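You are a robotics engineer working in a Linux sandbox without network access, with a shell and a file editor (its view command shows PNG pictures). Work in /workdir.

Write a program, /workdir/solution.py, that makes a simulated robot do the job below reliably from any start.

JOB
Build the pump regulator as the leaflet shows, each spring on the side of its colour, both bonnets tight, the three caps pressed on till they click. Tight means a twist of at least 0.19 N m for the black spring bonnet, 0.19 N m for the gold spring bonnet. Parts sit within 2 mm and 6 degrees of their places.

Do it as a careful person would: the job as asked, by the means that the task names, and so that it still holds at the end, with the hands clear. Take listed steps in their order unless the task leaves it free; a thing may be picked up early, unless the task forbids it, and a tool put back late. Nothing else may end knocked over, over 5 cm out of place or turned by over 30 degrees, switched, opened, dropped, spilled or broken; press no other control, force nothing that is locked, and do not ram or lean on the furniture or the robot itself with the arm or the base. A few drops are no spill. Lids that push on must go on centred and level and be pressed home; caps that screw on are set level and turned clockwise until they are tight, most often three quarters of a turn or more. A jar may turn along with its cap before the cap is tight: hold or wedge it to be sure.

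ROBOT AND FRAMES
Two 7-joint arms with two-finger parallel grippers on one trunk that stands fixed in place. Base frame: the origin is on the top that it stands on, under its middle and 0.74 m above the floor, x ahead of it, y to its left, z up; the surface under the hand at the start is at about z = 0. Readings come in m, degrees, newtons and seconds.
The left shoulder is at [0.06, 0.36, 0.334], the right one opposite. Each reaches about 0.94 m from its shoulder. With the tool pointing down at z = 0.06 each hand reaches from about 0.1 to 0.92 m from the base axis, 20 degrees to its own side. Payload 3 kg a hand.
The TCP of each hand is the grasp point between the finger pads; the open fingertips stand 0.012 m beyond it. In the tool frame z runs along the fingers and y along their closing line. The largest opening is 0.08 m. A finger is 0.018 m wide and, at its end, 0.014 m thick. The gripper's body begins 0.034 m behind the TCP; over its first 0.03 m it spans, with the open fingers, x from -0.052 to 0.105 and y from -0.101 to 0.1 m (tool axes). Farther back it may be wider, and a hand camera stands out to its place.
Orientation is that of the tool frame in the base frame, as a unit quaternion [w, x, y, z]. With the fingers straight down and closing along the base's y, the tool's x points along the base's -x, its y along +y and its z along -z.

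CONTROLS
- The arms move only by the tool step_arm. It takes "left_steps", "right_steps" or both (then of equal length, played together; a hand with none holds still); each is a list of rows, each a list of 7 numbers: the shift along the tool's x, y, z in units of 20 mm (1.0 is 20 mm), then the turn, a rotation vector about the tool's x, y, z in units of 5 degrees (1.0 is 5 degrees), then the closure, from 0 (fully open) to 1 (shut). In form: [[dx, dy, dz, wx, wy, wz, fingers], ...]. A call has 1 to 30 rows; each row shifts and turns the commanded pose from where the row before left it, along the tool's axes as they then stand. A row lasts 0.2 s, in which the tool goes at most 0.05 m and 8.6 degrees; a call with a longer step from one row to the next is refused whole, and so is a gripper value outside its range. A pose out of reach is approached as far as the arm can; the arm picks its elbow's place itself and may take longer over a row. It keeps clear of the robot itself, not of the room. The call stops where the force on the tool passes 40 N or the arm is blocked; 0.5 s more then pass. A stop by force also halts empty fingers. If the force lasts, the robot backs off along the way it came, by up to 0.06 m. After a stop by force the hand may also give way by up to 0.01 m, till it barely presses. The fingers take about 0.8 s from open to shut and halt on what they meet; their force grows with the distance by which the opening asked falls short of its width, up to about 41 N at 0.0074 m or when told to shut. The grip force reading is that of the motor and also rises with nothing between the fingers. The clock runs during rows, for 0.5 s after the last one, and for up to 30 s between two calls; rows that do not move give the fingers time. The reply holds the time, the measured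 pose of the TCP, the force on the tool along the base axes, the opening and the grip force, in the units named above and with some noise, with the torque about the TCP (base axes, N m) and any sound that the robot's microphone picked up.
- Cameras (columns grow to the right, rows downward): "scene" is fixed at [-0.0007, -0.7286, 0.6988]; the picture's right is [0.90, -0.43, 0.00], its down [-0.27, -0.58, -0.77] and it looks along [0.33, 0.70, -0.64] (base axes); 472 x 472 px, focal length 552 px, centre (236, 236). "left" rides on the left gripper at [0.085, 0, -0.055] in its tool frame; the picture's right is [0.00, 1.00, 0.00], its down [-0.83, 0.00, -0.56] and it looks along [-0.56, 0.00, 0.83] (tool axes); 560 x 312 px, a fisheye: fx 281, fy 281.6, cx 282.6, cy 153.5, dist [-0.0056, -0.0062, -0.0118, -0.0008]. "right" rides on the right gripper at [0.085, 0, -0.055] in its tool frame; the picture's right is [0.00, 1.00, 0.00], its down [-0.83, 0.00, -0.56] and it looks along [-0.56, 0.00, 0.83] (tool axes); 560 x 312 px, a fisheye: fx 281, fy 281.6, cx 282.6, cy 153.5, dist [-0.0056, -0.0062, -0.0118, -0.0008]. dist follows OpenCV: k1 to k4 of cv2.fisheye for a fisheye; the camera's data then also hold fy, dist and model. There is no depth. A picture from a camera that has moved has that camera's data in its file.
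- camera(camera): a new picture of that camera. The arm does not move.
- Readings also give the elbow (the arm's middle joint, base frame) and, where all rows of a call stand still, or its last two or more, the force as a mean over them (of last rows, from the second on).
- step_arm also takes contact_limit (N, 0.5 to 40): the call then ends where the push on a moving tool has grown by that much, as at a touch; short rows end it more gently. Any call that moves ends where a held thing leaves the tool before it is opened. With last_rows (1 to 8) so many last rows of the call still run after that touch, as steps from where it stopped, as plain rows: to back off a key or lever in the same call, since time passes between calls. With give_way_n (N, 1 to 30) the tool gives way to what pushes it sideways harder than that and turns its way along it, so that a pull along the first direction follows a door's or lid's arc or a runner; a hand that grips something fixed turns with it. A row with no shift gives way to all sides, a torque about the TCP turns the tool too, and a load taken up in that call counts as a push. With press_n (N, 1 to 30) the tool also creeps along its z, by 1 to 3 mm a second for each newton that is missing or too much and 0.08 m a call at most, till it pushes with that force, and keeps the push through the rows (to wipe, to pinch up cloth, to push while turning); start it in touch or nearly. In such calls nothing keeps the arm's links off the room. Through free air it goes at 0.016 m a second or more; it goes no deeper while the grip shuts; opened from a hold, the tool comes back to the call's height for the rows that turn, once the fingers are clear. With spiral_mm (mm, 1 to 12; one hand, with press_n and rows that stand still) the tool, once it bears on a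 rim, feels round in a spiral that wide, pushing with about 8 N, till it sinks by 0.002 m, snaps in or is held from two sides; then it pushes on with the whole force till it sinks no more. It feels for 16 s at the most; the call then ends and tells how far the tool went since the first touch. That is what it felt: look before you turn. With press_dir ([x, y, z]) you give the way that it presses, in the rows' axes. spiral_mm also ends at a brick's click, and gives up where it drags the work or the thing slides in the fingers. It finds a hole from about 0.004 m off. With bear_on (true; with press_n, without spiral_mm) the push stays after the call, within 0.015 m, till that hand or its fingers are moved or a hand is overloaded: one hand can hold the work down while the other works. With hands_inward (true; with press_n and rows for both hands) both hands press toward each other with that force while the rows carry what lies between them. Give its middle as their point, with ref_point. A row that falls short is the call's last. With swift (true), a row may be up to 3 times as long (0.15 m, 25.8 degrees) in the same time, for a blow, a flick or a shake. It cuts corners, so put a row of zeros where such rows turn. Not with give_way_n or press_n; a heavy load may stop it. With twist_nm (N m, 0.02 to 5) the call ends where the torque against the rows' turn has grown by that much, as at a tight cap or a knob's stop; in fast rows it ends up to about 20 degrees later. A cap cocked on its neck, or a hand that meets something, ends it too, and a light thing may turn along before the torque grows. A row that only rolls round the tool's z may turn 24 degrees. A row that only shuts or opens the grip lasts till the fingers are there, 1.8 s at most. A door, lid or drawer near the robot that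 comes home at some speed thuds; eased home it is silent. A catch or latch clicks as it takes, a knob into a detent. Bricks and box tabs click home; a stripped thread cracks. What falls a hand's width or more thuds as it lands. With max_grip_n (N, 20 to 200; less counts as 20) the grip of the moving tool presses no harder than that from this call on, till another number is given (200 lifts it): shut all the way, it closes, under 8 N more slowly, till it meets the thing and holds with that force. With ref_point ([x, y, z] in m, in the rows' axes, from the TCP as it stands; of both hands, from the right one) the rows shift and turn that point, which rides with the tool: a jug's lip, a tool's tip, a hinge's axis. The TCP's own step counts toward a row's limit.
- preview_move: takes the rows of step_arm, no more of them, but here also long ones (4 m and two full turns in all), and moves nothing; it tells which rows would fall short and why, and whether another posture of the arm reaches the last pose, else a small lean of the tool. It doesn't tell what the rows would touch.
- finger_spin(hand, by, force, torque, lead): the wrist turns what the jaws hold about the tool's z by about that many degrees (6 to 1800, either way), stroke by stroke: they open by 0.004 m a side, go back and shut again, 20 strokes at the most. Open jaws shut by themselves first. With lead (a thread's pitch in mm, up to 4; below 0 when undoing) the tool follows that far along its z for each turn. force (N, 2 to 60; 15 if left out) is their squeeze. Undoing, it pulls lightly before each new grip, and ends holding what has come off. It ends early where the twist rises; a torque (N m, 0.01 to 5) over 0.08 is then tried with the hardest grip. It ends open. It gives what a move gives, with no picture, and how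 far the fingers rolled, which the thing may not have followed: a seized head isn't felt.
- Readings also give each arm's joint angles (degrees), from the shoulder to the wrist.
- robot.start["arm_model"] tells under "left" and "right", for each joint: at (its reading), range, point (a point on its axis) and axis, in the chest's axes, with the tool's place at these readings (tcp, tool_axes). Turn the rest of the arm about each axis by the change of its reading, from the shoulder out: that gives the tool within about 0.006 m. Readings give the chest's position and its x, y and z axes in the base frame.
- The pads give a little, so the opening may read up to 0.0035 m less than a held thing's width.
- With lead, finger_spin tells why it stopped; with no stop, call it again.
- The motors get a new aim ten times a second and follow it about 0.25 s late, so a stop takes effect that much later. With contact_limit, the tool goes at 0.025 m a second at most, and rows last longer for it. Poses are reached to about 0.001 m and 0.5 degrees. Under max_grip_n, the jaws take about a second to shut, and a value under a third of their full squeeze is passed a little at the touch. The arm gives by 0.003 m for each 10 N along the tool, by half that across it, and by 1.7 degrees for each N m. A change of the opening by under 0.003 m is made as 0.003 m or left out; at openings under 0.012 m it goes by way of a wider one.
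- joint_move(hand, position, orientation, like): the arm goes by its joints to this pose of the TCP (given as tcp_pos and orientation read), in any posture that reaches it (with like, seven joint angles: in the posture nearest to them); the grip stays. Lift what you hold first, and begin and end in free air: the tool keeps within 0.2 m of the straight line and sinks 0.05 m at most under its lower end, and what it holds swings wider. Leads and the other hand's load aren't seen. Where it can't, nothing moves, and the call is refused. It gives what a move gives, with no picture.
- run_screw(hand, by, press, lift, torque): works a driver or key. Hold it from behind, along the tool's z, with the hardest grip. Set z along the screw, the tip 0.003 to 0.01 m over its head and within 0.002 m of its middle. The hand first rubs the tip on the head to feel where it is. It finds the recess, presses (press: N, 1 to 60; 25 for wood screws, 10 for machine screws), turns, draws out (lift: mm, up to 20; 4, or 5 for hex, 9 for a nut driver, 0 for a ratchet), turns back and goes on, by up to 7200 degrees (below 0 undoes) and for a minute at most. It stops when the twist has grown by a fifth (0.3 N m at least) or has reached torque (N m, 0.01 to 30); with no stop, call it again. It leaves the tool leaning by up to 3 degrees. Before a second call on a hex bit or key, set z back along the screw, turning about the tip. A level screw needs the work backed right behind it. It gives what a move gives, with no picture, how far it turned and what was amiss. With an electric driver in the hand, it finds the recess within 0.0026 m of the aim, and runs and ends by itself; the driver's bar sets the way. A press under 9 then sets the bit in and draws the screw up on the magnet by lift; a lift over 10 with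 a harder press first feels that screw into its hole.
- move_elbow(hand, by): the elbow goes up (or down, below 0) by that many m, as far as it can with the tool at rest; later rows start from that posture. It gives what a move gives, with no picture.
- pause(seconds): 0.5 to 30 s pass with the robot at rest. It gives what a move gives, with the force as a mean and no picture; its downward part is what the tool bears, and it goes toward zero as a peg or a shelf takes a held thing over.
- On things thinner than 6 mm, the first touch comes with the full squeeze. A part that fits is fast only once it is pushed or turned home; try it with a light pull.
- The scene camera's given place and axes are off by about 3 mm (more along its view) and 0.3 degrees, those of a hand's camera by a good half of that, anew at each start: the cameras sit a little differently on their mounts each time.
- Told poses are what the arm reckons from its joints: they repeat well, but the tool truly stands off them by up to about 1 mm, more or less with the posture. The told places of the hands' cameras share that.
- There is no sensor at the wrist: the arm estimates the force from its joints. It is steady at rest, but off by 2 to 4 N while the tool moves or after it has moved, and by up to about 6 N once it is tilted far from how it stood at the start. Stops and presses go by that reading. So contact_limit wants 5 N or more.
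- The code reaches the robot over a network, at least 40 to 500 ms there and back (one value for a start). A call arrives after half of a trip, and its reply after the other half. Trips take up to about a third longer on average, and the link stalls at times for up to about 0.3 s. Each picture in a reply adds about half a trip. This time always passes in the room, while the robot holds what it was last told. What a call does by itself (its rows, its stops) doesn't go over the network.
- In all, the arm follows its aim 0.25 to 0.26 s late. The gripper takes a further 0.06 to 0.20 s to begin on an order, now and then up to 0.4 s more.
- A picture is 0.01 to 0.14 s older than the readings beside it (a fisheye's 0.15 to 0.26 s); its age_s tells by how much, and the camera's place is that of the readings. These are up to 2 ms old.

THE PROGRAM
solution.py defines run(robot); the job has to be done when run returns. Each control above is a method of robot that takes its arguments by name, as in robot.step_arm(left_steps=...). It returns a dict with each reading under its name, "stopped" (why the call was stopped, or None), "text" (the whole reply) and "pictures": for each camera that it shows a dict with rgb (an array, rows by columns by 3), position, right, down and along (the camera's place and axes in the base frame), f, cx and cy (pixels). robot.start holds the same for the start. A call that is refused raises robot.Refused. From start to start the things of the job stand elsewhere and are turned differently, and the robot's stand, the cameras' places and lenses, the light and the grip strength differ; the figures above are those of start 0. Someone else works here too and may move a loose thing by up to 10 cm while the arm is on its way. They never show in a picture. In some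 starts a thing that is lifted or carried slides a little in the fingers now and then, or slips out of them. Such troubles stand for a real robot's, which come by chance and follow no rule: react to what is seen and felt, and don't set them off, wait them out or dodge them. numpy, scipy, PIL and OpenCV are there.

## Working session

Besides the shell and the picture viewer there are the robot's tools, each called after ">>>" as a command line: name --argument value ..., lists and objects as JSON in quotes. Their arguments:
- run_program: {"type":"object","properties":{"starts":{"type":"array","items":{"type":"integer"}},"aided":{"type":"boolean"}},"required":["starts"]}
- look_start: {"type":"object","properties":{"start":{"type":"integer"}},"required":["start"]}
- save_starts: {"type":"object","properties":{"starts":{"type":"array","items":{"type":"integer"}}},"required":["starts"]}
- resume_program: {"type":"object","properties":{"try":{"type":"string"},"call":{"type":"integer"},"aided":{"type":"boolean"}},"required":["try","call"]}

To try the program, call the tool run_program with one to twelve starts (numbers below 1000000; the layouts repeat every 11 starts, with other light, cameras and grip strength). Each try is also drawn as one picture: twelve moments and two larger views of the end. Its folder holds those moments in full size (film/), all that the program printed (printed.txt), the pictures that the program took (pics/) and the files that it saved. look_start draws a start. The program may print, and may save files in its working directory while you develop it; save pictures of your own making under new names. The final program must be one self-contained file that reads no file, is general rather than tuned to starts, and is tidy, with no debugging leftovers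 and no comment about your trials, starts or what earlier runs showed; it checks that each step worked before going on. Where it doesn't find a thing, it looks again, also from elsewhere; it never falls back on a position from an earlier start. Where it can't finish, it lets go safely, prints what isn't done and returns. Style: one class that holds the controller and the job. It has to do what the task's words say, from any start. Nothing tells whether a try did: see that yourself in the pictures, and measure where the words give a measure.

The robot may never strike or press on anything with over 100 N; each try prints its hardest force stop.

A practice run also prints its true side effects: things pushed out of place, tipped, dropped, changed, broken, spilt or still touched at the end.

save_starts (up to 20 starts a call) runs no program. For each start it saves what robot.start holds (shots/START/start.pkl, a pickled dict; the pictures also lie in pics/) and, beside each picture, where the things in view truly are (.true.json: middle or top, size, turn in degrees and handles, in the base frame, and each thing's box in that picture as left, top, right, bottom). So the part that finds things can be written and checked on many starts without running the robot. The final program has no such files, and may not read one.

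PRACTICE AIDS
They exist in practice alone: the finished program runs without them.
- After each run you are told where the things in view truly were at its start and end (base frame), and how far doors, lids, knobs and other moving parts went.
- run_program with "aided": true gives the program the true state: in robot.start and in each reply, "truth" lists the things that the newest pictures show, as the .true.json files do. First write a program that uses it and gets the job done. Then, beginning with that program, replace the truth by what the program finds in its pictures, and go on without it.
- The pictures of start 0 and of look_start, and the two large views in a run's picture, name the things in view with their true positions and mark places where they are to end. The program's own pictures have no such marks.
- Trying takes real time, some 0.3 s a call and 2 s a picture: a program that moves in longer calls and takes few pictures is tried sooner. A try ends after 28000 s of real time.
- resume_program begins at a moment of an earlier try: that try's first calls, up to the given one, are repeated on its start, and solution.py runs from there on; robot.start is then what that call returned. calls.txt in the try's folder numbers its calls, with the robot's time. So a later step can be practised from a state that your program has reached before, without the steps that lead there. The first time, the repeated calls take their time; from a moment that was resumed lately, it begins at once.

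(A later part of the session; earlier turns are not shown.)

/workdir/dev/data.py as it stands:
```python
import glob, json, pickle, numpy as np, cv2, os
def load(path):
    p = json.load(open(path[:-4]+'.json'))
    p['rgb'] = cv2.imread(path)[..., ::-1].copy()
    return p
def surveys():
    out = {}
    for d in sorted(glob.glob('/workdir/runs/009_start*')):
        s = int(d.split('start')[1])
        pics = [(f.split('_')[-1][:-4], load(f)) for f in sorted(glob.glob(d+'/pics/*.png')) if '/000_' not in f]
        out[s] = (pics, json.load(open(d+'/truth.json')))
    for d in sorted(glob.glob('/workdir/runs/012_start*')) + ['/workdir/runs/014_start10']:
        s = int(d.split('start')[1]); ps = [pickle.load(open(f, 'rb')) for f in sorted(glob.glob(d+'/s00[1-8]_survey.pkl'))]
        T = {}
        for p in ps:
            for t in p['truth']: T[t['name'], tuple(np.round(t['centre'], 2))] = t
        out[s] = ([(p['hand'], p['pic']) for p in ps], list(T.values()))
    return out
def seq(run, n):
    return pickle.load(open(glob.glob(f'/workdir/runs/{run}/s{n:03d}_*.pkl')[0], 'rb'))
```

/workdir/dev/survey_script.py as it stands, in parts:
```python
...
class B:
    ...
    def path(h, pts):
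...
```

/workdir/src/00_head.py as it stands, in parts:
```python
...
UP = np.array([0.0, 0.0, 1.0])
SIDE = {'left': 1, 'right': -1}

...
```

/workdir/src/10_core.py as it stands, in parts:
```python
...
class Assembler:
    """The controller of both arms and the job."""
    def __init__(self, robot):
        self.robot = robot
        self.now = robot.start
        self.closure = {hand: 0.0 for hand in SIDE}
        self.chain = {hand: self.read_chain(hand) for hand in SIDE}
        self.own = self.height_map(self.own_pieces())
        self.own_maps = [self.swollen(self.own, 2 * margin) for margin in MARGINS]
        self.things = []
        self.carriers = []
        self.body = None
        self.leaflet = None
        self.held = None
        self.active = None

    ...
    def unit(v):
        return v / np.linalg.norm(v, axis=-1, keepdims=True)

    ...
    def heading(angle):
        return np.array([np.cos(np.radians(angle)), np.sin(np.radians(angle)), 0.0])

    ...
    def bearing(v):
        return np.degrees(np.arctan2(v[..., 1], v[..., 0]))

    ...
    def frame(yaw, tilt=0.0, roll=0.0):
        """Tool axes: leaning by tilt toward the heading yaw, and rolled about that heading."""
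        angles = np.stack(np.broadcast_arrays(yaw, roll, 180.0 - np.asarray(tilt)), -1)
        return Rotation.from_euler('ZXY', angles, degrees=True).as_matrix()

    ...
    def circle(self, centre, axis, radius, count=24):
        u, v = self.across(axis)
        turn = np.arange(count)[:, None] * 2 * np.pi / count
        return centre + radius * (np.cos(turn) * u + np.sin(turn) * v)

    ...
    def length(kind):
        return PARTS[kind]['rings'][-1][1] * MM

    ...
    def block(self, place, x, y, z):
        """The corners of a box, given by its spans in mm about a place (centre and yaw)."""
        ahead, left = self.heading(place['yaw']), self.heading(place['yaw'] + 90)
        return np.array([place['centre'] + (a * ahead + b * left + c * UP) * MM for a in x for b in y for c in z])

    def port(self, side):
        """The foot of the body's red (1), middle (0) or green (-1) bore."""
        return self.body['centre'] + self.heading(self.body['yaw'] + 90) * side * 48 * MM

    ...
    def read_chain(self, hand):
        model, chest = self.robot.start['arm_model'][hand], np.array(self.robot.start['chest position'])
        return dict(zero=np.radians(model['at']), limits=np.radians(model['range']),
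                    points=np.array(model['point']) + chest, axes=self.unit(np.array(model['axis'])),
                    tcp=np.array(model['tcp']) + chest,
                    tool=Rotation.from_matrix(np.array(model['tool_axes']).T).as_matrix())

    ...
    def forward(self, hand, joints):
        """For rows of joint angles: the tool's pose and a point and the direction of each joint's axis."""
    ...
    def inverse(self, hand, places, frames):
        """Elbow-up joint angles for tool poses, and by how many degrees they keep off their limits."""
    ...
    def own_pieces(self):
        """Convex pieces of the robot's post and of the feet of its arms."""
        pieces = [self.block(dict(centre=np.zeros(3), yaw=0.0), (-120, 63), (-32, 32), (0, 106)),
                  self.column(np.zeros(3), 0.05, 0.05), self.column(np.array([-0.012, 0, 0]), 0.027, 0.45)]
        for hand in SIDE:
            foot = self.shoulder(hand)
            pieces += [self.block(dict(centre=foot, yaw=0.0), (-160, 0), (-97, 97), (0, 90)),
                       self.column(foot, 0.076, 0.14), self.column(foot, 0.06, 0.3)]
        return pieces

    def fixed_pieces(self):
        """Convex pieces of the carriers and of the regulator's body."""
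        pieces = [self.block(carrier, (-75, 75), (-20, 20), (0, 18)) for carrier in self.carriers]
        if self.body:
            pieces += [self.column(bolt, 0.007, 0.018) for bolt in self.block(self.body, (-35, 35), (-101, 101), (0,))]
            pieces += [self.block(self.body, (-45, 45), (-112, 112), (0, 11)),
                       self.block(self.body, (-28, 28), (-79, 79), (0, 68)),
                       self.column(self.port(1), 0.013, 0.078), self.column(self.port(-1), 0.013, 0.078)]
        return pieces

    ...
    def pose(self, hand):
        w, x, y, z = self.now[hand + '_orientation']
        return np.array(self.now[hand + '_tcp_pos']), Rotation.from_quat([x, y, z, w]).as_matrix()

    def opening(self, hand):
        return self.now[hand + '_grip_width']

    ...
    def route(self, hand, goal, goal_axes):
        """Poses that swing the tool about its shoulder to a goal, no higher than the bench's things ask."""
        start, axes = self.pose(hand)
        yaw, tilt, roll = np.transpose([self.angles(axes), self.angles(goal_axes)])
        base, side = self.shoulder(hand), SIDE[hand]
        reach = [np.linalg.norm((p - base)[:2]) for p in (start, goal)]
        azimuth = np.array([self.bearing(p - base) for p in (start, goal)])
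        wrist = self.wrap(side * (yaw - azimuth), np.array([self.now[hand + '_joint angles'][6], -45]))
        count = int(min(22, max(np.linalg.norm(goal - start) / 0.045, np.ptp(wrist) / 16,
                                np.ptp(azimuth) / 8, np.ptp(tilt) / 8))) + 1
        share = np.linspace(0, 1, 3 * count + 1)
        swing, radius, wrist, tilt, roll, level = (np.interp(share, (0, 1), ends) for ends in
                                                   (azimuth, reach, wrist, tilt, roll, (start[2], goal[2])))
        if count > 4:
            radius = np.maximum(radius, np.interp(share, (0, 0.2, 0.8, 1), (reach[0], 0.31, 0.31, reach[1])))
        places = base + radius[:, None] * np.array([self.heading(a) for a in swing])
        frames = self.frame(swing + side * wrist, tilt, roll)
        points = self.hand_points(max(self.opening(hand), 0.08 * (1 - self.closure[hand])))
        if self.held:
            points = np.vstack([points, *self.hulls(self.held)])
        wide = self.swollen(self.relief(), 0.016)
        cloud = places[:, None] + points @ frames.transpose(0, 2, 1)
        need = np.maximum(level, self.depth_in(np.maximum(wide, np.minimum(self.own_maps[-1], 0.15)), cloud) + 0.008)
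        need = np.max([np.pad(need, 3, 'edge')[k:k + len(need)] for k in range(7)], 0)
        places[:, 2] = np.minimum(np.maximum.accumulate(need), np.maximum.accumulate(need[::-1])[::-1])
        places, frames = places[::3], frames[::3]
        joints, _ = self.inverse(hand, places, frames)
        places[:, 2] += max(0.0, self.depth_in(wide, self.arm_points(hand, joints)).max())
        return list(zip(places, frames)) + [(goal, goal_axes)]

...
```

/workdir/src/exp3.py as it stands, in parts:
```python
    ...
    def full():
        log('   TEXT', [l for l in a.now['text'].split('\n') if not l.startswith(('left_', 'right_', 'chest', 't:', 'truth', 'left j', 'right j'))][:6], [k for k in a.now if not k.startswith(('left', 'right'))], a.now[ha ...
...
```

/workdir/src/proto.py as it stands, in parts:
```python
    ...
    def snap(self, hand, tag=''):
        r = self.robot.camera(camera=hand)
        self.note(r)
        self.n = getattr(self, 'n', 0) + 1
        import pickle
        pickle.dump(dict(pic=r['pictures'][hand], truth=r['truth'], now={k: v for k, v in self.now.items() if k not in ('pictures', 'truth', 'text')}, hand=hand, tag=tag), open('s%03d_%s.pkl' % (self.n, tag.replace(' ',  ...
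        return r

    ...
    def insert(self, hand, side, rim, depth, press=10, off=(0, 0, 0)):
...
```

View /tmp/a.png

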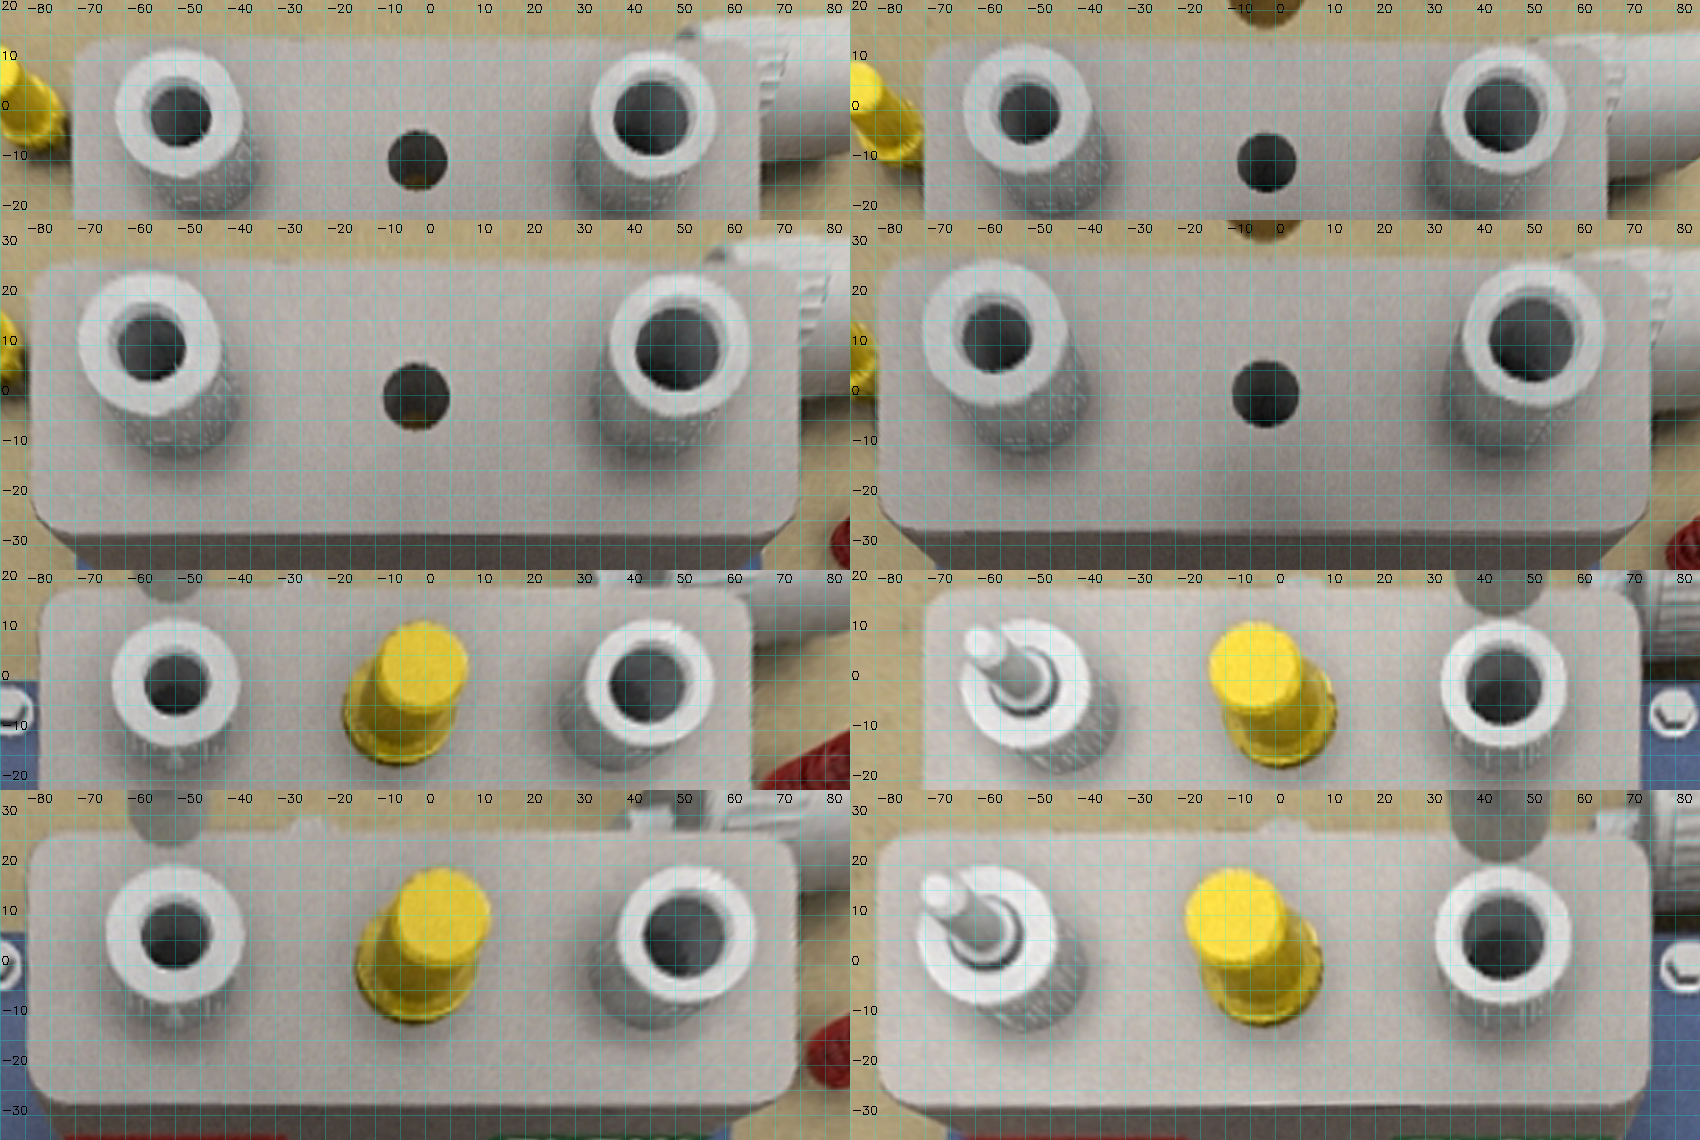

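```bash
cd /workdir && cat >> src/00_head.py <<'EOF'

# Colours as (red - green, green - blue) over brightness, in a picture balanced on the bench's own colour.
COLOURS = {'grey': (-0.075, -0.245), 'brass': (0.17, 0.34), 'yellow': (0.01, 0.72), 'red': (1.1, -0.13),
           'green': (-0.87, 0.43), 'blue': (-0.32, -0.93)}
# Fisheye pictures are redrawn as those of a pinhole camera with this size and focal length.
VIEW_SIZE, VIEW_FOCUS = np.array([800, 400]), 300.0
EOF
cat > src/20_see.py <<'EOF'

    # ---------------------------------------------------------------- pictures

    def look(self, hand):
        self.now = self.robot.pause(seconds=0.5)
        reply = self.robot.camera(camera=hand)
        keep(self, hand, reply)
        return self.view(hand, reply['pictures'][hand])

    @staticmethod
    def lens_map(picture):
        """For each pixel of a view, where it lies in the fisheye picture."""
        lens = np.array([[picture['f'], 0, picture['cx']], [0, picture['fy'], picture['cy']], [0, 0, 1]])
        ideal = np.array([[VIEW_FOCUS, 0, VIEW_SIZE[0] / 2], [0, VIEW_FOCUS, VIEW_SIZE[1] / 2], [0, 0, 1]])
        return cv2.fisheye.initUndistortRectifyMap(lens, np.array(picture['dist'], float), np.eye(3), ideal,
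                                                   tuple(VIEW_SIZE.tolist()), cv2.CV_32FC1)

    def view(self, hand, picture):
        """A picture made ready for use: straightened, balanced and sorted by colour."""
        camera = self.cameras[hand]
        if 'lens' not in camera:
            camera['lens'] = self.lens_map(picture)
        rgb = cv2.remap(np.asarray(picture['rgb'], np.float32), *camera['lens'], cv2.INTER_CUBIC)
        framed = cv2.remap(np.ones(picture['rgb'].shape[:2], np.uint8), *camera['lens'], cv2.INTER_NEAREST)
        at, tool = self.pose(hand)
        view = dict(hand=hand, at=at, tool=tool, told=np.array(picture['position']),
                    axes=Rotation.from_matrix(np.array([picture[k] for k in ('right', 'down', 'along')]).T).as_matrix())
        fingers = [at + piece @ tool.T for piece in self.finger_pieces(self.opening(hand))]
        view['clear'] = (cv2.erode(framed, np.ones((7, 7), np.uint8)) > 0) & ~self.cover(view, fingers, 3)
        view['robot'] = self.cover(view, self.own_pieces() + self.link_pieces(hand), 5)
        if 'bench' not in camera:
            area = self.cover(view, [self.block(ORIGIN, (100, 440), (-500, 550), (0,))]) & view['clear']
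            camera['bench'] = np.exp(np.median(np.log(rgb[area].clip(1) / rgb[area].clip(1).mean(1, keepdims=True)), 0))
        view['rgb'] = rgb / camera['bench'].astype(np.float32)
        view['shares'] = self.colour_shares(view['rgb'])
        return view

    @staticmethod
    def colour_shares(rgb):
        """For each colour and for the bare bench, how much of each pixel shows it."""
        red, green, blue = cv2.split(cv2.GaussianBlur(rgb, (0, 0), 0.8))
        tint = 3 * np.dstack([red - green, green - blue]) / (red + green + blue + 12)[..., None]
        names = [name for name in COLOURS if name != 'blue']
        tints = np.array([COLOURS[name] for name in names], np.float32)
        strength = np.linalg.norm(tints, axis=1)
        nearest = (tint @ (tints / strength[:, None]).T).argmax(2)
        depth = cv2.magnitude(tint[..., 0], tint[..., 1]) / np.minimum(strength, 0.45)[nearest]
        share = np.clip(2 * depth - 0.5, 0, 1)
        shares = {name: share * (nearest == k) for k, name in enumerate(names)}
        shares['blue'] = shares['grey'] * np.clip((depth - 1.6) / 0.7, 0, 1)
        shares['grey'] = shares['grey'] - shares['blue']
        return {**shares, 'bench': 1 - share}

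    @staticmethod
    def finger_pieces(opening):
        half = opening / MM / 2
        sections = [[(9, half, half + 14, 12), (10, half - 1, half + 16, -10)],
                    [(10, half + 2, half + 16, -8), (11, half + 10, half + 34, -34)]]
        return [np.array([(x, sign * y, z) for width, inner, outer, z in section for x in (-width, width)
                          for y in (inner, outer)]) * MM for section in sections for sign in (1, -1)]

    def link_pieces(self, looking):
        """Convex pieces round the links of both arms and round the other hand."""
        ball = np.vstack([self.circle(UP * np.sin(rise), UP, np.cos(rise), 8) for rise in (-1.1, -0.4, 0.4, 1.1)])
        pieces = []
        for hand in SIDE:
            tcp, _, points, _ = self.forward(hand, np.radians([self.now[hand + '_joint angles']]))
            links = [(points[0, 1], points[0, 3], 0.085)]
            if hand != looking:
                links += [(points[0, 3], points[0, 5], 0.08), (points[0, 5], tcp[0], 0.12)]
            pieces += [np.vstack([start + radius * ball, end + radius * ball]) for start, end, radius in links]
        return pieces

    def eye(self, view):
        return view['told'] + view['tool'] @ self.cameras[view['hand']]['offset']

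    @staticmethod
    def flatten(local):
        return VIEW_FOCUS * local[..., :2] / np.maximum(local[..., 2:], 0.005) + VIEW_SIZE / 2

    def project(self, view, points):
        return self.flatten((points - self.eye(view)) @ view['axes'])

    def outline(self, view, piece):
        """The convex outline of a piece in a view, cut off just before the camera."""
        local = (piece - self.eye(view)) @ view['axes']
        front, back = local[local[:, 2] > 0.01], local[local[:, 2] <= 0.01]
        if len(back):
            share = (front[:, None, 2:] - 0.01) / (front[:, None, 2:] - back[:, 2:])
            front = np.vstack([front, (front[:, None] + share * (back - front[:, None])).reshape(-1, 3)])
        return cv2.convexHull(self.flatten(front).astype(np.float32))[:, 0] if len(front) > 2 else None

    def cover(self, view, pieces, margin=0):
        """The pixels that some pieces cover."""
        mask = np.zeros(VIEW_SIZE[::-1], np.uint8)
        for outline in (self.outline(view, piece) for piece in pieces):
            if outline is not None:
                cv2.fillPoly(mask, [np.round(outline).astype(np.int32)], 1)
        return cv2.dilate(mask, cv2.getStructuringElement(cv2.MORPH_ELLIPSE, (2 * margin + 1,) * 2)) > 0

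    @staticmethod
    def sample(image, pixels):
        pixels = pixels.astype(np.float32)
        return cv2.remap(image, pixels[..., 0], pixels[..., 1], cv2.INTER_LINEAR)

    # ---------------------------------------------------------------- fitting edges

    def rim_points(self, view, pieces, spacing=3.0):
        """Points along the joint outline of convex pieces, and its outward normals in the view."""
        outlines, points, normals = [self.outline(view, piece) for piece in pieces], [], []
        for piece, own in zip(pieces, outlines):
            if ((piece - self.eye(view)) @ view['axes'][:, 2]).min() < 0.015:
                continue
            flat = self.project(view, piece).astype(np.float32)
            order = cv2.convexHull(flat, returnPoints=False)[:, 0]
            order = np.append(order, order[0])
            sides = np.diff(flat[order], axis=0)
            along = np.append(0, np.cumsum(np.linalg.norm(sides, axis=1)))
            stations = np.arange(spacing / 2, along[-1], max(spacing, along[-1] / 120))
            side = np.searchsorted(along, stations) - 1
            spots = np.stack([np.interp(stations, along, values) for values in piece[order].T], 1)
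            outward = self.unit(sides[side, ::-1] * [1, -1])
            beyond = self.project(view, spots) + 1.5 * outward
            bare = [all(other is own or other is None or cv2.pointPolygonTest(other, tuple(pixel), False) < 0
                        for other in outlines) for pixel in beyond]
            points.append(spots[bare])
            normals.append(outward[bare])
        return np.vstack([np.zeros((0, 3))] + points), np.vstack([np.zeros((0, 2))] + normals)

    def edge_response(self, view, pixels, normals, colour, offsets):
        """How much each offset along the normals looks like the edge of a thing of that colour."""
        line = pixels[:, None] + offsets[:, None] * normals[:, None]
        along = np.array([-1.5, 0, 1.5])[:, None, None, None] * (normals[:, ::-1] * [1, -1])[:, None]
        inner, outer = (sum(self.sample(view['rgb'], line + shift + step * normals[:, None]) for shift in along)
                        for step in (-1, 1))
        change = (inner - outer) / (inner.mean((1, 2), keepdims=True) + 40)
        bright = change.mean(2)
        if colour in ('light', 'dark'):
            response = np.maximum(bright if colour == 'light' else -bright, 0)
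        else:
            tint = -np.diff(change, axis=2)
            toward = tint @ self.unit(np.array(COLOURS[colour]))
            inside = self.sample(view['shares'][colour], line - 2 * normals[:, None])
            outside = self.sample(view['shares']['bench'], line + 3 * normals[:, None]).max(1, keepdims=True)
            response = 2 * np.maximum(toward, 0) + (0.7 - 0.55 * outside) * np.abs(bright) * (colour == 'grey')
            response *= 0.2 + 0.8 * inside
        return response / (response.max(1, keepdims=True) + 0.06)

    def align(self, views, shapes, pivot, moves, hidden=()):
        """Fits shapes (pieces, colour) to the edges in views.

        Each move is the widest shift and turn (about the pivot) that is tried in one direction.
        Returns the shift, the turn and the share of the outline that was found."""
        moves, offsets = np.array(moves, float), np.arange(-20, 20.1, 0.25)
        slopes, responses = [], []
        for view in views:
            usable = (view['clear'] & ~self.cover(view, hidden, 2)).astype(np.float32)
            for pieces, colour in shapes:
                points, normals = self.rim_points(view, pieces)
                pixels = self.project(view, points)
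                seen = self.sample(usable, pixels[None])[0] > 0.5 if len(points) else []
                if np.any(seen):
                    points, normals, pixels = points[seen], normals[seen], pixels[seen]
                    nudged = points + 0.01 * (moves[:, None, :3] + np.cross(moves[:, None, 3:], points - pivot))
                    slope = 100 * ((self.project(view, nudged) - pixels) * normals).sum(2)
                    slopes.append(np.vstack([slope, np.full(len(points), 0.8)]))
                    reach = np.abs(offsets) < np.abs(slope).sum(0).max() + 3
                    responses.append(np.zeros((len(points), len(offsets)), np.float32))
                    responses[-1][:, reach] = self.edge_response(view, pixels, normals, colour, offsets[reach])
        if sum(len(response) for response in responses) < 12:
            return np.zeros(3), np.eye(3), 0.0
        slopes, responses = np.hstack(slopes), np.vstack(responses)
        dice, best = np.random.default_rng(0), np.zeros(len(slopes))
        for width, blur in ((1.0, 4.0), (0.5, 2.5), (0.25, 1.0), (0.12, 0.5), (0.06, 0.5), (0.03, 0.5)):
            tries = np.clip(best + width * dice.uniform(-1, 1, (900, len(best))), -1, 1)
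            tries[0] = best
            index = np.clip(np.round((tries @ slopes - offsets[0]) * 4).astype(int), 0, len(offsets) - 1)
            smooth = cv2.GaussianBlur(responses, (0, 1), blur)
            scores = smooth[np.arange(len(smooth)), index].mean(1)
            best = tries[np.argmax(scores - 0.01 * (tries ** 2).sum(1))]
        move = best[:-1] @ moves
        return move[:3], Rotation.from_rotvec(move[3:]).as_matrix(), float(scores.max())

    @staticmethod
    def shifts(size, *directions):
        return [(*(size * np.asarray(direction)), 0, 0, 0) for direction in directions]

    @staticmethod
    def turns(degrees, *axes):
        return [(0, 0, 0, *(np.radians(degrees) * np.asarray(axis))) for axis in axes]
EOF
python3 - <<'EOF'
import re
p='/workdir/src/10_core.py'; s=open(p).read()
s=s.replace("""        self.things = []
""","""        self.cameras = {hand: dict(offset=np.zeros(3)) for hand in SIDE}
        self.things = []
""",1)
s=s.replace("self.block(dict(centre=np.zeros(3), yaw=0.0), (-120, 63)","self.block(ORIGIN, (-120, 63)")
s=s.replace("(-28, 28), (-79, 79), (0, 68)","(-28, 28), (-78, 78), (0, 68)")
open(p,'w').write(s)
p='/workdir/src/00_head.py'; s=open(p).read()
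s=s.replace("SIDE = {","ORIGIN = dict(centre=np.zeros(3), yaw=0.0)\nSIDE = {",1)
open(p,'w').write(s)
EOF
cat > src/99_dev.py <<'EOF'


np.set_printoptions(precision=4, suppress=True, linewidth=200)
OWN = {}
LOG = open('log.txt', 'w')
COUNT = [0]
def log(*a):
    print(*a, file=LOG, flush=True)

def keep(self, hand, reply):
    import pickle, sys
    COUNT[0] += 1
    f = sys._getframe(2)
    tag = f.f_code.co_name
    state = {k: getattr(self, k, None) for k in ('things', 'carriers', 'body', 'leaflet', 'held', 'stack')}
    state['cameras'] = {h: {k: v for k, v in c.items() if k != 'lens'} for h, c in self.cameras.items()}
    pickle.dump(dict(pic=reply['pictures'][hand], truth=reply.get('truth'), now={k: v for k, v in self.now.items() if k not in ('pictures', 'truth', 'text')}, hand=hand, tag=tag, state=state), open('s%03d_%s.pkl' % (COUNT[0], tag), 'wb'))
    log('  [pic %d %s t=%s]' % (COUNT[0], tag, self.now['t']))
    self.truth = reply.get('truth')
EOF
cat > dev/lab.py <<'EOF'
import sys, os, glob, pickle, types, time, numpy as np, cv2
sys.path.insert(0, '/workdir/dev')
from data import *
from scipy.spatial.transform import Rotation
cwd = os.getcwd(); os.chdir('/tmp')
S = types.ModuleType('S')
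_src = ''.join(open(f).read() for f in sorted(glob.glob('/workdir/src/[0-9]*.py')))
open('/tmp/S_src.py', 'w').write(_src)
exec(compile(_src, '/tmp/S_src.py', 'exec'), S.__dict__)
os.chdir(cwd)
MM, UP = S.MM, S.UP
class Fake:
    def __init__(s, n=0): s.start = pickle.load(open(f'/workdir/shots/{n % 11}/start.pkl', 'rb'))
def fresh(n=0): return S.Assembler(Fake(n))
def tool_of(pic):
    C = np.array([pic['right'], pic['down'], pic['along']]).T
    a = np.radians(34.1); M = np.array([[0, 1, 0], [-np.cos(a), 0, -np.sin(a)], [-np.sin(a), 0, np.cos(a)]]).T
    R = Rotation.from_matrix(C @ M.T).as_matrix()
    return np.array(pic['position']) - R @ [0.085, 0, -0.055], R
def mkview(a, hand, pic, now=None):
    if now is None:
        at, R = tool_of(pic); q = Rotation.from_matrix(R).as_quat()
        now = dict(a.now); now[hand + '_tcp_pos'] = at; now[hand + '_orientation'] = [q[3], *q[:3]]; now[hand + '_grip_width'] = 0.08
        other = 'left' if hand == 'right' else 'right'
        now[hand + '_joint angles'] = np.degrees(a.inverse(hand, at[None], R[None])[0][0])
        now[other + '_joint angles'] = np.degrees(a.inverse(other, np.array([[0.25, S.SIDE[other] * 0.76, 0.38]]), a.frame(np.array([0.0])))[0][0])
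    a.now = now
    return a.view(hand, pic)
def sview(a, run, n):
    p = seq(run, n); v = mkview(a, p['hand'], p['pic'], p['now']); v['truth'] = p['truth']; v['tag'] = p['tag']; v['now'] = p['now']
    return v
PAL = dict(grey=(200, 200, 200), brass=(40, 120, 200), yellow=(0, 255, 255), red=(0, 0, 255), green=(0, 200, 0), blue=(255, 80, 0))
def bgr(a, v): return np.clip(v['rgb'] * a.cameras[v['hand']]['bench'], 0, 255).astype(np.uint8)[..., ::-1].copy()
def classes(v):
    im = sum(v['shares'][c][..., None] * np.array(p, np.float32) for c, p in PAL.items())
    im[~v['clear']] = im[~v['clear']] * 0.4 + (60, 0, 60); im[v['robot']] = im[v['robot']] * 0.5 + (0, 40, 0)
    return im.clip(0, 255).astype(np.uint8)
def draw(a, v, im, pieces, col=(255, 0, 255), sc=1, off=(0, 0)):
    pts, _ = a.rim_points(v, pieces)
    for p in (a.project(v, pts) - off + 0.5) * sc - 0.5:
        if abs(p).max() < 1e4: cv2.circle(im, tuple(np.round(p * 4).astype(int).tolist()), 3, col, -1, cv2.LINE_AA, 2)
def crop(a, v, centre, half, sc, shapes=(), text=''):
    c = np.round(a.project(v, centre)).astype(int); im = cv2.copyMakeBorder(bgr(a, v), 400, 400, 400, 400, cv2.BORDER_CONSTANT)
    c = np.clip(c, -200, [1000, 600]); o = c - half
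    im = cv2.resize(im[400 + o[1]:400 + o[1] + 2 * half, 400 + o[0]:400 + o[0] + 2 * half], None, fx=sc, fy=sc, interpolation=cv2.INTER_CUBIC)
    for pieces, col in shapes: draw(a, v, im, pieces, col, sc, o)
    im = cv2.rotate(im, cv2.ROTATE_180); cv2.putText(im, text, (2, 12), 0, 0.42, (255, 255, 255), 1)
    return im
def sheet(ims, cols, path='/tmp/a.png'):
    H = max(i.shape[0] for i in ims); W = max(i.shape[1] for i in ims)
    out = np.zeros(((len(ims) + cols - 1) // cols * H, cols * W, 3), np.uint8)
    for k, im in enumerate(ims): out[k // cols * H:k // cols * H + im.shape[0], k % cols * W:k % cols * W + im.shape[1]] = im
    cv2.imwrite(path, out)
EOF
cat > /tmp/t.py <<'EOF'
import sys; sys.path.insert(0,'/workdir/dev')
from lab import *
a=fresh(10); ims=[]
for n in (2,3,6,12,27,37):
    t=time.time(); v=sview(a,'014_start10',n); print(time.time()-t)
    ims+=[bgr(a,v),classes(v)]
sheet([cv2.resize(i,None,fx=.6,fy=.6,interpolation=cv2.INTER_AREA) for i in ims],4)
EOF
python3 /tmp/t.py
```

```text
0.0583193302154541
0.05291152000427246
0.0429377555847168
0.027747392654418945
0.026925086975097656
0.028981685638427734
```

View /tmp/a.png

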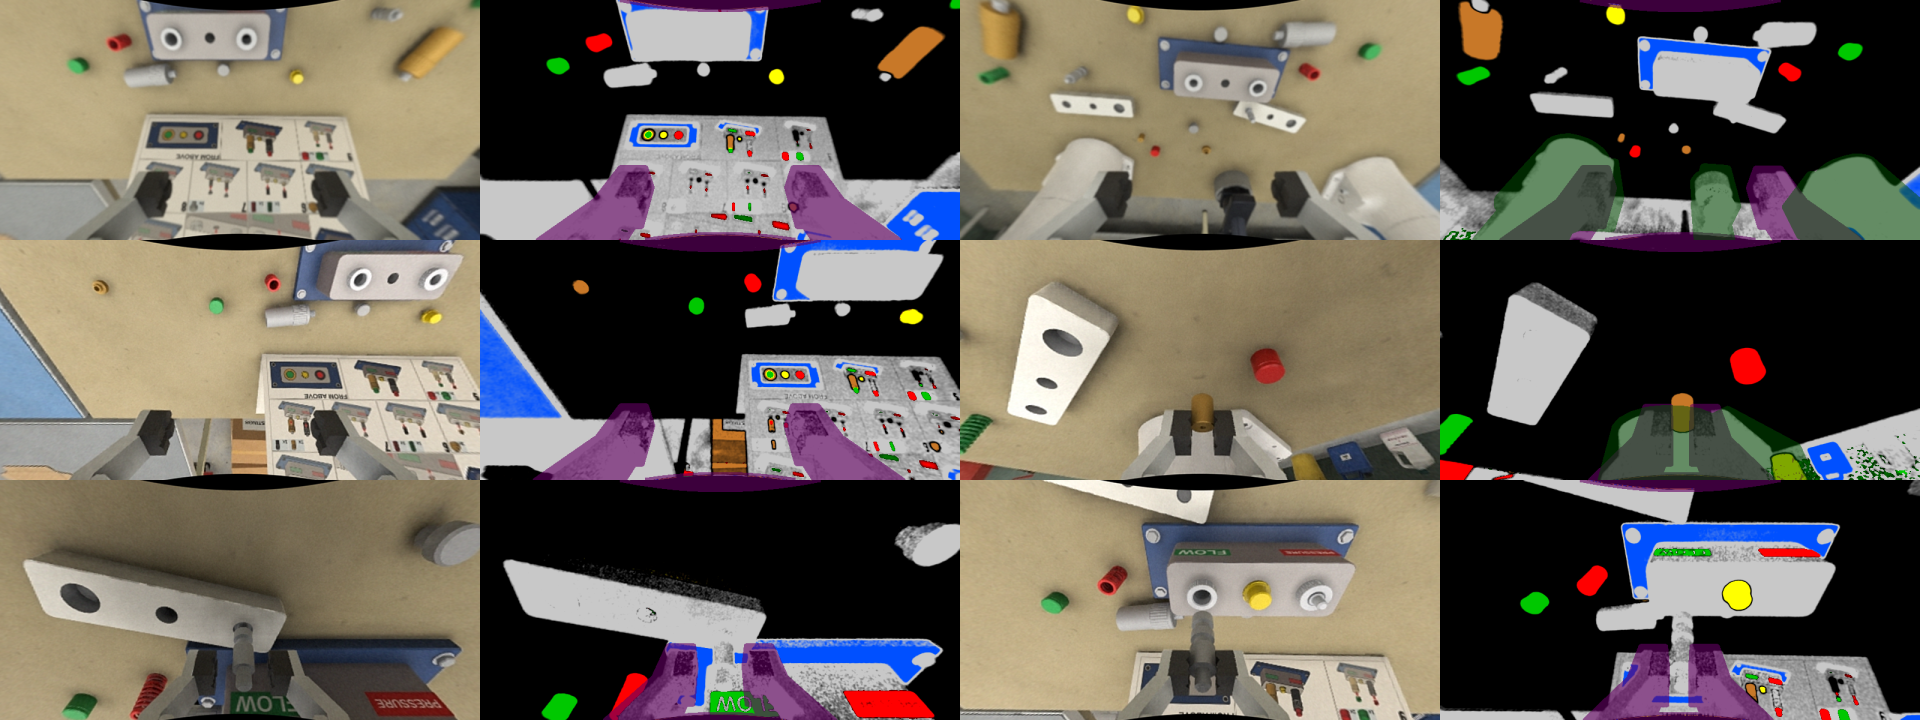

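```bash
cd /workdir && cat > src/30_find.py <<'EOF'

    # ---------------------------------------------------------------- finding the fixtures

    @staticmethod
    def grid(xs, ys, cell):
        x, y = np.meshgrid(np.arange(*xs, cell), np.arange(*ys, cell), indexing='ij')
        return np.dstack([x, y, np.zeros_like(x)])

    def plan(self, views, images, points):
        """The mean of what the views' images show at a grid of points; near views count more."""
        total, weights = 0.0, 0.4
        for view, image in zip(views, images):
            local = (points - self.eye(view)) @ view['axes']
            pixels = self.flatten(local)
            weight = np.minimum(0.35 / np.linalg.norm(local, axis=-1), 1.3) ** 2
            weight *= self.sample((image != 0).astype(np.float32), pixels)
            total, weights = total + weight * self.sample(image, pixels), weights + weight
        return total / weights

    def evidence(self, view, colour, hidden=()):
        """An image that is 1 where a colour shows, -1 on the bare bench and 0 where neither can be told."""
        shares = view['shares']
        shown = shares[colour] * ~(view['robot'] | self.cover(view, hidden, 2))
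        return ((shown - shares['bench']) * view['clear']).astype(np.float32)

    def find_block(self, views, colour, height, x, y, area, yaws, hidden=()):
        """The place where a level rectangle (its spans in mm) of a colour stands out best from the bench."""
        points = self.grid(*area, 0.004)
        plan = self.plan(views, [self.evidence(view, colour, hidden) for view in views], points + height * UP)
        size = (int(np.hypot(np.abs(x).max(), np.abs(y).max()) / 4) + 5) * 0.004
        pattern, best = self.grid((-size, size + MM), (-size, size + MM), 0.004) / MM, (0.0, None)
        for yaw in yaws:
            a, b = pattern @ self.heading(yaw), pattern @ self.heading(yaw + 90)
            outside = np.max([x[0] - a, a - x[1], y[0] - b, b - y[1]], 0)
            kernel = np.clip(-outside / 2, -1, 1) * (outside < 14)
            scores = cv2.filter2D(plan, -1, kernel / np.abs(kernel).sum(), borderType=cv2.BORDER_CONSTANT)
            if scores.max() > best[0]:
                best = scores.max(), dict(centre=points.reshape(-1, 3)[scores.argmax()], yaw=float(yaw))
        log('block', colour, best)
        return best[1] if best[0] > 0.25 else None

    def fit_place(self, views, place, shapes, reach, turn, hidden=()):
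        """Moves a place on the bench till the shapes that stand there meet the views' edges."""
        for share in (1.0, 0.4):
            moves = self.shifts(reach * share, (1, 0, 0), (0, 1, 0)) + self.turns(turn * share, UP)
            shift, spin, found = self.align(views, shapes(place), place['centre'], moves, hidden)
            place.update(centre=place['centre'] + shift, yaw=place['yaw'] + self.bearing(spin[:, 0]))
        return found

    def slab(self, place, length, width, corner, heights):
        """A block with rounded upright edges, all in mm."""
        return np.vstack([self.circle(centre, UP, corner * MM, 12) for centre in self.block(
            place, (corner - length / 2, length / 2 - corner), (corner - width / 2, width / 2 - corner), heights)])

    def body_shapes(self, body):
        return [([self.slab(body, 90, 224, 3, (0, 11))], 'blue'), ([self.slab(body, 56, 156, 8, (68,))], 'grey')]

    def carrier_shapes(self, carrier):
        return [([self.slab(carrier, 150, 40, 4, (0, 18))], 'grey')]

    def leaflet_piece(self, leaflet):
        return np.vstack([self.block(leaflet, (0, 193), (-210, 210), (0,)),
                          self.block(leaflet, (186, 193), (-210, 210), (265,))])

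    def find_fixtures(self, views):
        """Finds the regulator's body, the leaflet and the two carriers; tells whether the body is there."""
        self.body = self.find_block(views, 'blue', 0.011, (-45, 45), (-112, 112), ((0.1, 0.6), (-0.5, 0.5)),
                                    range(-90, 90, 3))
        if not self.body:
            return False
        log('body', self.fit_place(views, self.body, self.body_shapes, 0.007, 3))
        self.carriers = []
        self.leaflet = self.find_block(views, 'grey', 0.0, (0, 200), (-210, 210), ((0.3, 0.8), (-0.55, 0.65)),
                                       range(-30, 31, 2), self.fixed_pieces())
        if self.leaflet:
            log('leaflet', self.fit_place(views, self.leaflet, lambda place: [([self.leaflet_piece(place)], 'grey')], 0.012, 2))
        for _ in range(2):
            carrier = self.find_block(views, 'grey', 0.016, (-75, 75), (-20, 20), ((0.0, 0.62), (-0.56, 0.62)),
                                      range(-180, 0, 4), self.scenery())
            if carrier:
                log('carrier', self.fit_place(views, carrier, self.carrier_shapes, 0.006, 4, self.scenery()))
                self.carriers.append(carrier)
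        return True

    def scenery(self):
        """Convex pieces of the body, the carriers and the leaflet."""
        return self.fixed_pieces() + ([self.leaflet_piece(self.leaflet)] if self.leaflet else [])
EOF
cat > /tmp/t.py <<'EOF'
import sys; sys.path.insert(0,'/workdir/dev')
from lab import *
out=[]
S.log=lambda *a: out.append(a)
for s,(pics,T) in surveys().items():
    a=fresh(s); t=time.time()
    if len(pics)==10: pics=[p for k,p in enumerate(pics) if k%5!=2]
    vs=[mkview(a,h,p) for h,p in pics]; out.clear()
    a.find_fixtures(vs)
    line=[s, 'body',np.round(a.body['centre'][:2]*1000,1),round(a.body['yaw'],1)]
    L=[t for t in T if 'leaflet' in t['name']][0]; c=np.array(L['centre'])*[1,1,0]-a.heading(L['yaw']+90)*.0965
    line+=['leaf',np.round((a.leaflet['centre']-c)[:2]*1000,1),round(a.leaflet['yaw']-L['yaw']-90,1)]
    for C in [t for t in T if 'carrier' in t['name']]:
        k=min(a.carriers,key=lambda k:np.linalg.norm(k['centre']-C['centre']))
        line+=[np.round((k['centre']-C['centre'])[:2]*1000,1),round((k['yaw']-C['yaw']+90)%180-90,1)]
    print(*line,[round(float(o[2][0] if o[0]=='block' else o[1]),2) for o in out],round(time.time()-t,1))
EOF
python3 /tmp/t.py
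```

```text
14 body [320.2 133.4] -0.0 leaf [1.8 0.3] -0.4 [-0.3 -1.1] -0.3 [0.8 1. ] 0.8 [0.46, 0.4, 0.38, 0.42, 0.76, 0.49, 0.68, 0.5] 1.4
15 body [320.2 132.1] -0.0 leaf [1.1 1.1] -0.0 [1.5 1.8] 0.4 [1.7 1.4] -0.3 [0.46, 0.37, 0.53, 0.4, 0.65, 0.47, 0.65, 0.45] 1.4
16 body [319.1  29.4] 0.0 leaf [ 1.5 -1.6] 1.1 [-1.2  2. ] -0.0 [-0.  -0.8] 0.2 [0.44, 0.39, 0.39, 0.35, 0.7, 0.44, 0.56, 0.44] 1.2
17 body [319.4 131.5] 0.3 leaf [3.5 3.6] 0.1 [-1.7  1.9] 1.1 [-0.5 -1. ] -0.4 [0.48, 0.39, 0.42, 0.36, 0.69, 0.45, 0.65, 0.41] 1.2
18 body [321.3 131.4] 0.0 leaf [ 4.5 -3.5] 0.0 [0.5 0.8] 0.0 [-0.3  2.7] 0.2 [0.47, 0.41, 0.5, 0.53, 0.66, 0.46, 0.66, 0.5] 1.2
19 body [320.9  29.1] 0.0 leaf [-1.1 -1. ] 0.4 [ 1.5 -1.7] -0.2 [2.4 0.1] 0.7 [0.42, 0.3, 0.4, 0.46, 0.68, 0.37, 0.65, 0.35] 1.2
20 body [320.8 -70.1] 0.0 leaf [4.5 0.7] 0.0 [-1.3 -2.9] -0.3 [-0.7 -1.9] 0.4 [0.48, 0.41, 0.46, 0.46, 0.7, 0.49, 0.62, 0.53] 1.3
21 body [321.2  79.7] -0.5 leaf [4.6 0.8] 0.3 [-3.6  1.7] 1.1 [-0.6  1.8] -0.1 [0.45, 0.3, 0.44, 0.46, 0.67, 0.39, 0.65, 0.55] 1.2
22 body [320.4 -70.1] 0.0 leaf [ 2.8 -2.9] -0.0 [-2.4 -0.6] -0.6 [-0.3 -1. ] -0.3 [0.49, 0.38, 0.45, 0.5, 0.74, 0.35, 0.7, 0.47] 1.3
23 body [321.7 -68.6] -0.0 leaf [1.9 4.1] -0.2 [ 1.7 -1.4] -0.7 [1.  1.2] 0.5 [0.46, 0.39, 0.52, 0.4, 0.68, 0.46, 0.67, 0.54] 1.2
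24 body [321.2 128.2] -0.0 leaf [2.5 1.4] -0.4 [2.7 2.3] 0.2 [1.5 0.4] -0.6 [0.43, 0.44, 0.36, 0.47, 0.68, 0.43, 0.66, 0.44] 1.2
0 body [318.8 -71.5] -0.0 leaf [ 1.5 -8.1] -0.1 [-1.  -3.2] -0.0 [0.5 3.7] 1.0 [0.44, 0.33, 0.38, 0.47, 0.77, 0.39, 0.7, 0.42] 1.2
1 body [320.1 -70.3] 0.0 leaf [ 2.5 -5. ] -0.3 [1.  1.8] -0.4 [0.6 3.9] 0.4 [0.46, 0.42, 0.51, 0.45, 0.69, 0.49, 0.68, 0.6] 1.2
2 body [319.8 128.4] 0.0 leaf [2.5 1.2] -0.4 [-0.7 -0.7] 0.1 [-0.4  0.1] -0.1 [0.49, 0.49, 0.39, 0.48, 0.68, 0.47, 0.67, 0.53] 1.2
5 body [321.6  28.5] 0.0 leaf [-0.6 -2.8] 0.4 [2.  2.2] -0.1 [1.4 1.9] 0.2 [0.44, 0.33, 0.48, 0.49, 0.68, 0.51, 0.51, 0.48] 1.2
7 body [320.  130.9] 0.0 leaf [ 2.7 -5.2] -0.1 [0.4 0.5] 0.3 [0.9 3. ] 0.4 [0.48, 0.41, 0.49, 0.51, 0.63, 0.56, 0.63, 0.5] 1.2
10 body [320.5  82.2] 0.0 leaf [4.4 9.1] 0.3 [0.6 0.4] 0.5 [ 1.5 -0.7] -0.1 [0.44, 0.41, 0.45, 0.44, 0.69, 0.49, 0.65, 0.62] 1.2
```

```bash
cd /workdir && cat > /tmp/t.py <<'EOF'
import sys; sys.path.insert(0,'/workdir/dev')
from lab import *
a=fresh(10); sview(a,'014_start10',2); sview(a,'014_start10',6)
a.body=dict(centre=np.array([.32,.08,0]),yaw=0.)
def feats(a):
    disc=lambda side,z,r:[a.circle(a.port(side)+z*MM*UP,UP,r*MM,48)]
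    return dict(hole=[(disc(0,68,6.7),'dark')], bore=[(disc(1,77,6.3),'dark'),(disc(-1,77,7.8),'dark')], boss=[(disc(1,78,12.8),'light'),(disc(-1,78,12.8),'light')],
       top=[([a.slab(a.body,56,156,8,(68,))],'grey')], plate=[([a.slab(a.body,90,224,3,(0,11))],'blue')])
ims=[]
for n in (2,3,6,7,13,14,16,21,24,29,32,37,40,45,53,61,69):
    v=sview(a,'014_start10',n); line=[n,v['hand'],np.round(v['at'],3)]
    for names in (('hole','bore','boss'),('boss',),('top',),('plate',)):
        a.body=dict(centre=np.array([.32,.08,0]),yaw=0.)
        for sz in (0.004,0.001):
            F=feats(a); sh=sum((F[k] for k in names),[])
            s,R,q=a.align([v],sh,a.body['centre'],a.shifts(sz,(1,0,0),(0,1,0),(0,0,1)))
            a.body['centre']=a.body['centre']+s
        line+=[np.round((a.body['centre']-[.32,.08,0])*1000,1),round(q,2)]
        if names[0]=='hole' and n in (13,16,29,45): ims.append(crop(a,v,a.body['centre']+.06*UP,220,2,[(p,(255,0,255)) for k in F for p,_ in feats(a)[k]]))
    print(*line)
sheet(ims,2)
EOF
python3 /tmp/t.py
```

```text
2 left [0.36  0.121 0.27 ] [-1.3  1.1  0.1] 0.79 [-1.3  1.2 -0.2] 0.73 [-1.   0.8 -0.5] 0.7 [-0.   0.1 -4.6] 0.6
3 left [0.341 0.12  0.27 ] [ 2.3  0.5 -0.2] 0.79 [ 2.1  0.5 -0.9] 0.74 [ 2.7 -0.   1. ] 0.73 [-0.  -0.1 -4.3] 0.55
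6 right [ 0.36 -0.12  0.27] [-0.3  1.9  1.3] 0.84 [-0.3  1.7  1.2] 0.8 [-0.1  2.3  0.5] 0.84 [-1.2  5.   4.5] 0.46
7 right [ 0.34 -0.12  0.27] [ 0.9 -0.7 -1.1] 0.84 [ 0.8 -0.6 -1.4] 0.8 [ 0.8 -0.8 -1.4] 0.84 [-0.5  4.2 -1.1] 0.51
13 right [0.32  0.08  0.115] [ 0.5  2.  -0.2] 0.79 [ 0.5  2.  -0.2] 0.73 [ 1.4  2.3 -0.8] 0.76 [ 4.1 -0.4  1.3] 0.38
14 right [0.321 0.08  0.095] [ 0.4  1.8 -0.4] 0.72 [ 0.5  1.8 -0.5] 0.68 [ 1.6  2.  -1. ] 0.66 [ 4.1 -2.   2.3] 0.37
16 right [0.32  0.079 0.123] [ 0.3  1.9 -0.8] 0.79 [ 0.4  1.8 -1. ] 0.73 [ 1.   2.2 -1.4] 0.79 [ 4.2 -1.   1. ] 0.38
21 right [0.319 0.08  0.118] [ 0.6  2.  -0.4] 0.79 [ 0.7  1.9 -0.5] 0.73 [ 1.4  2.2 -1.1] 0.75 [ 2.9 -1.3  2.5] 0.37
24 right [0.319 0.079 0.112] [ 0.4  1.9 -0.7] 0.71 [ 0.6  1.9 -0.9] 0.73 [ 1.3  2.1 -1.5] 0.76 [ 2.3 -2.8  3.6] 0.39
29 right [0.321 0.128 0.148] [ 0.4  2.1 -1.2] 0.74 [ 0.4  2.  -1.4] 0.79 [ 0.8  2.1 -1.8] 0.78 [ 2.5  1.6 -4.3] 0.47
32 right [0.32  0.127 0.16 ] [ 0.6  2.4 -1.5] 0.66 [ 0.8  2.3 -1.8] 0.78 [ 1.2  2.2 -2.2] 0.81 [ 2.9  1.8 -4.5] 0.47
37 right [0.32  0.032 0.149] [-0.4  2.4 -0.4] 0.66 [-0.4  2.4 -0.5] 0.75 [ 0.2  2.7 -1. ] 0.76 [ 2.5  3.6 -3.7] 0.5
40 right [0.32  0.032 0.131] [-0.3  2.4  0.1] 0.58 [-0.2  2.5 -0. ] 0.67 [ 0.2  2.8 -0.4] 0.82 [ 2.6  4.2 -3. ] 0.5
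45 right [0.32  0.128 0.125] [ 0.2  2.2 -1.3] 0.55 [ 0.3  2.2 -1.3] 0.67 [ 1.   2.1 -2. ] 0.78 [ 2.8  1.8 -4.2] 0.48
53 left [0.32  0.032 0.128] [ 1.2  1.3 -3.6] 0.38 [-0.6  1.2 -1.6] 0.38 [-0.9  1.4 -0.7] 0.71 [ 1.8  2.4 -3.2] 0.48
61 left [0.321 0.128 0.148] [-1.3  1.1 -3.7] 0.25 [ 4.1 -2.7  4.7] 0.19 [-0.8  1.2 -0.9] 0.7 [ 1.8  0.5 -4. ] 0.47
69 left [0.319 0.032 0.15 ] [-4.2  2.7 -2.4] 0.27 [-2.1  0.8 -1.9] 0.27 [-1.2  1.4 -1. ] 0.64 [ 2.6  2.3 -3.5] 0.28
```

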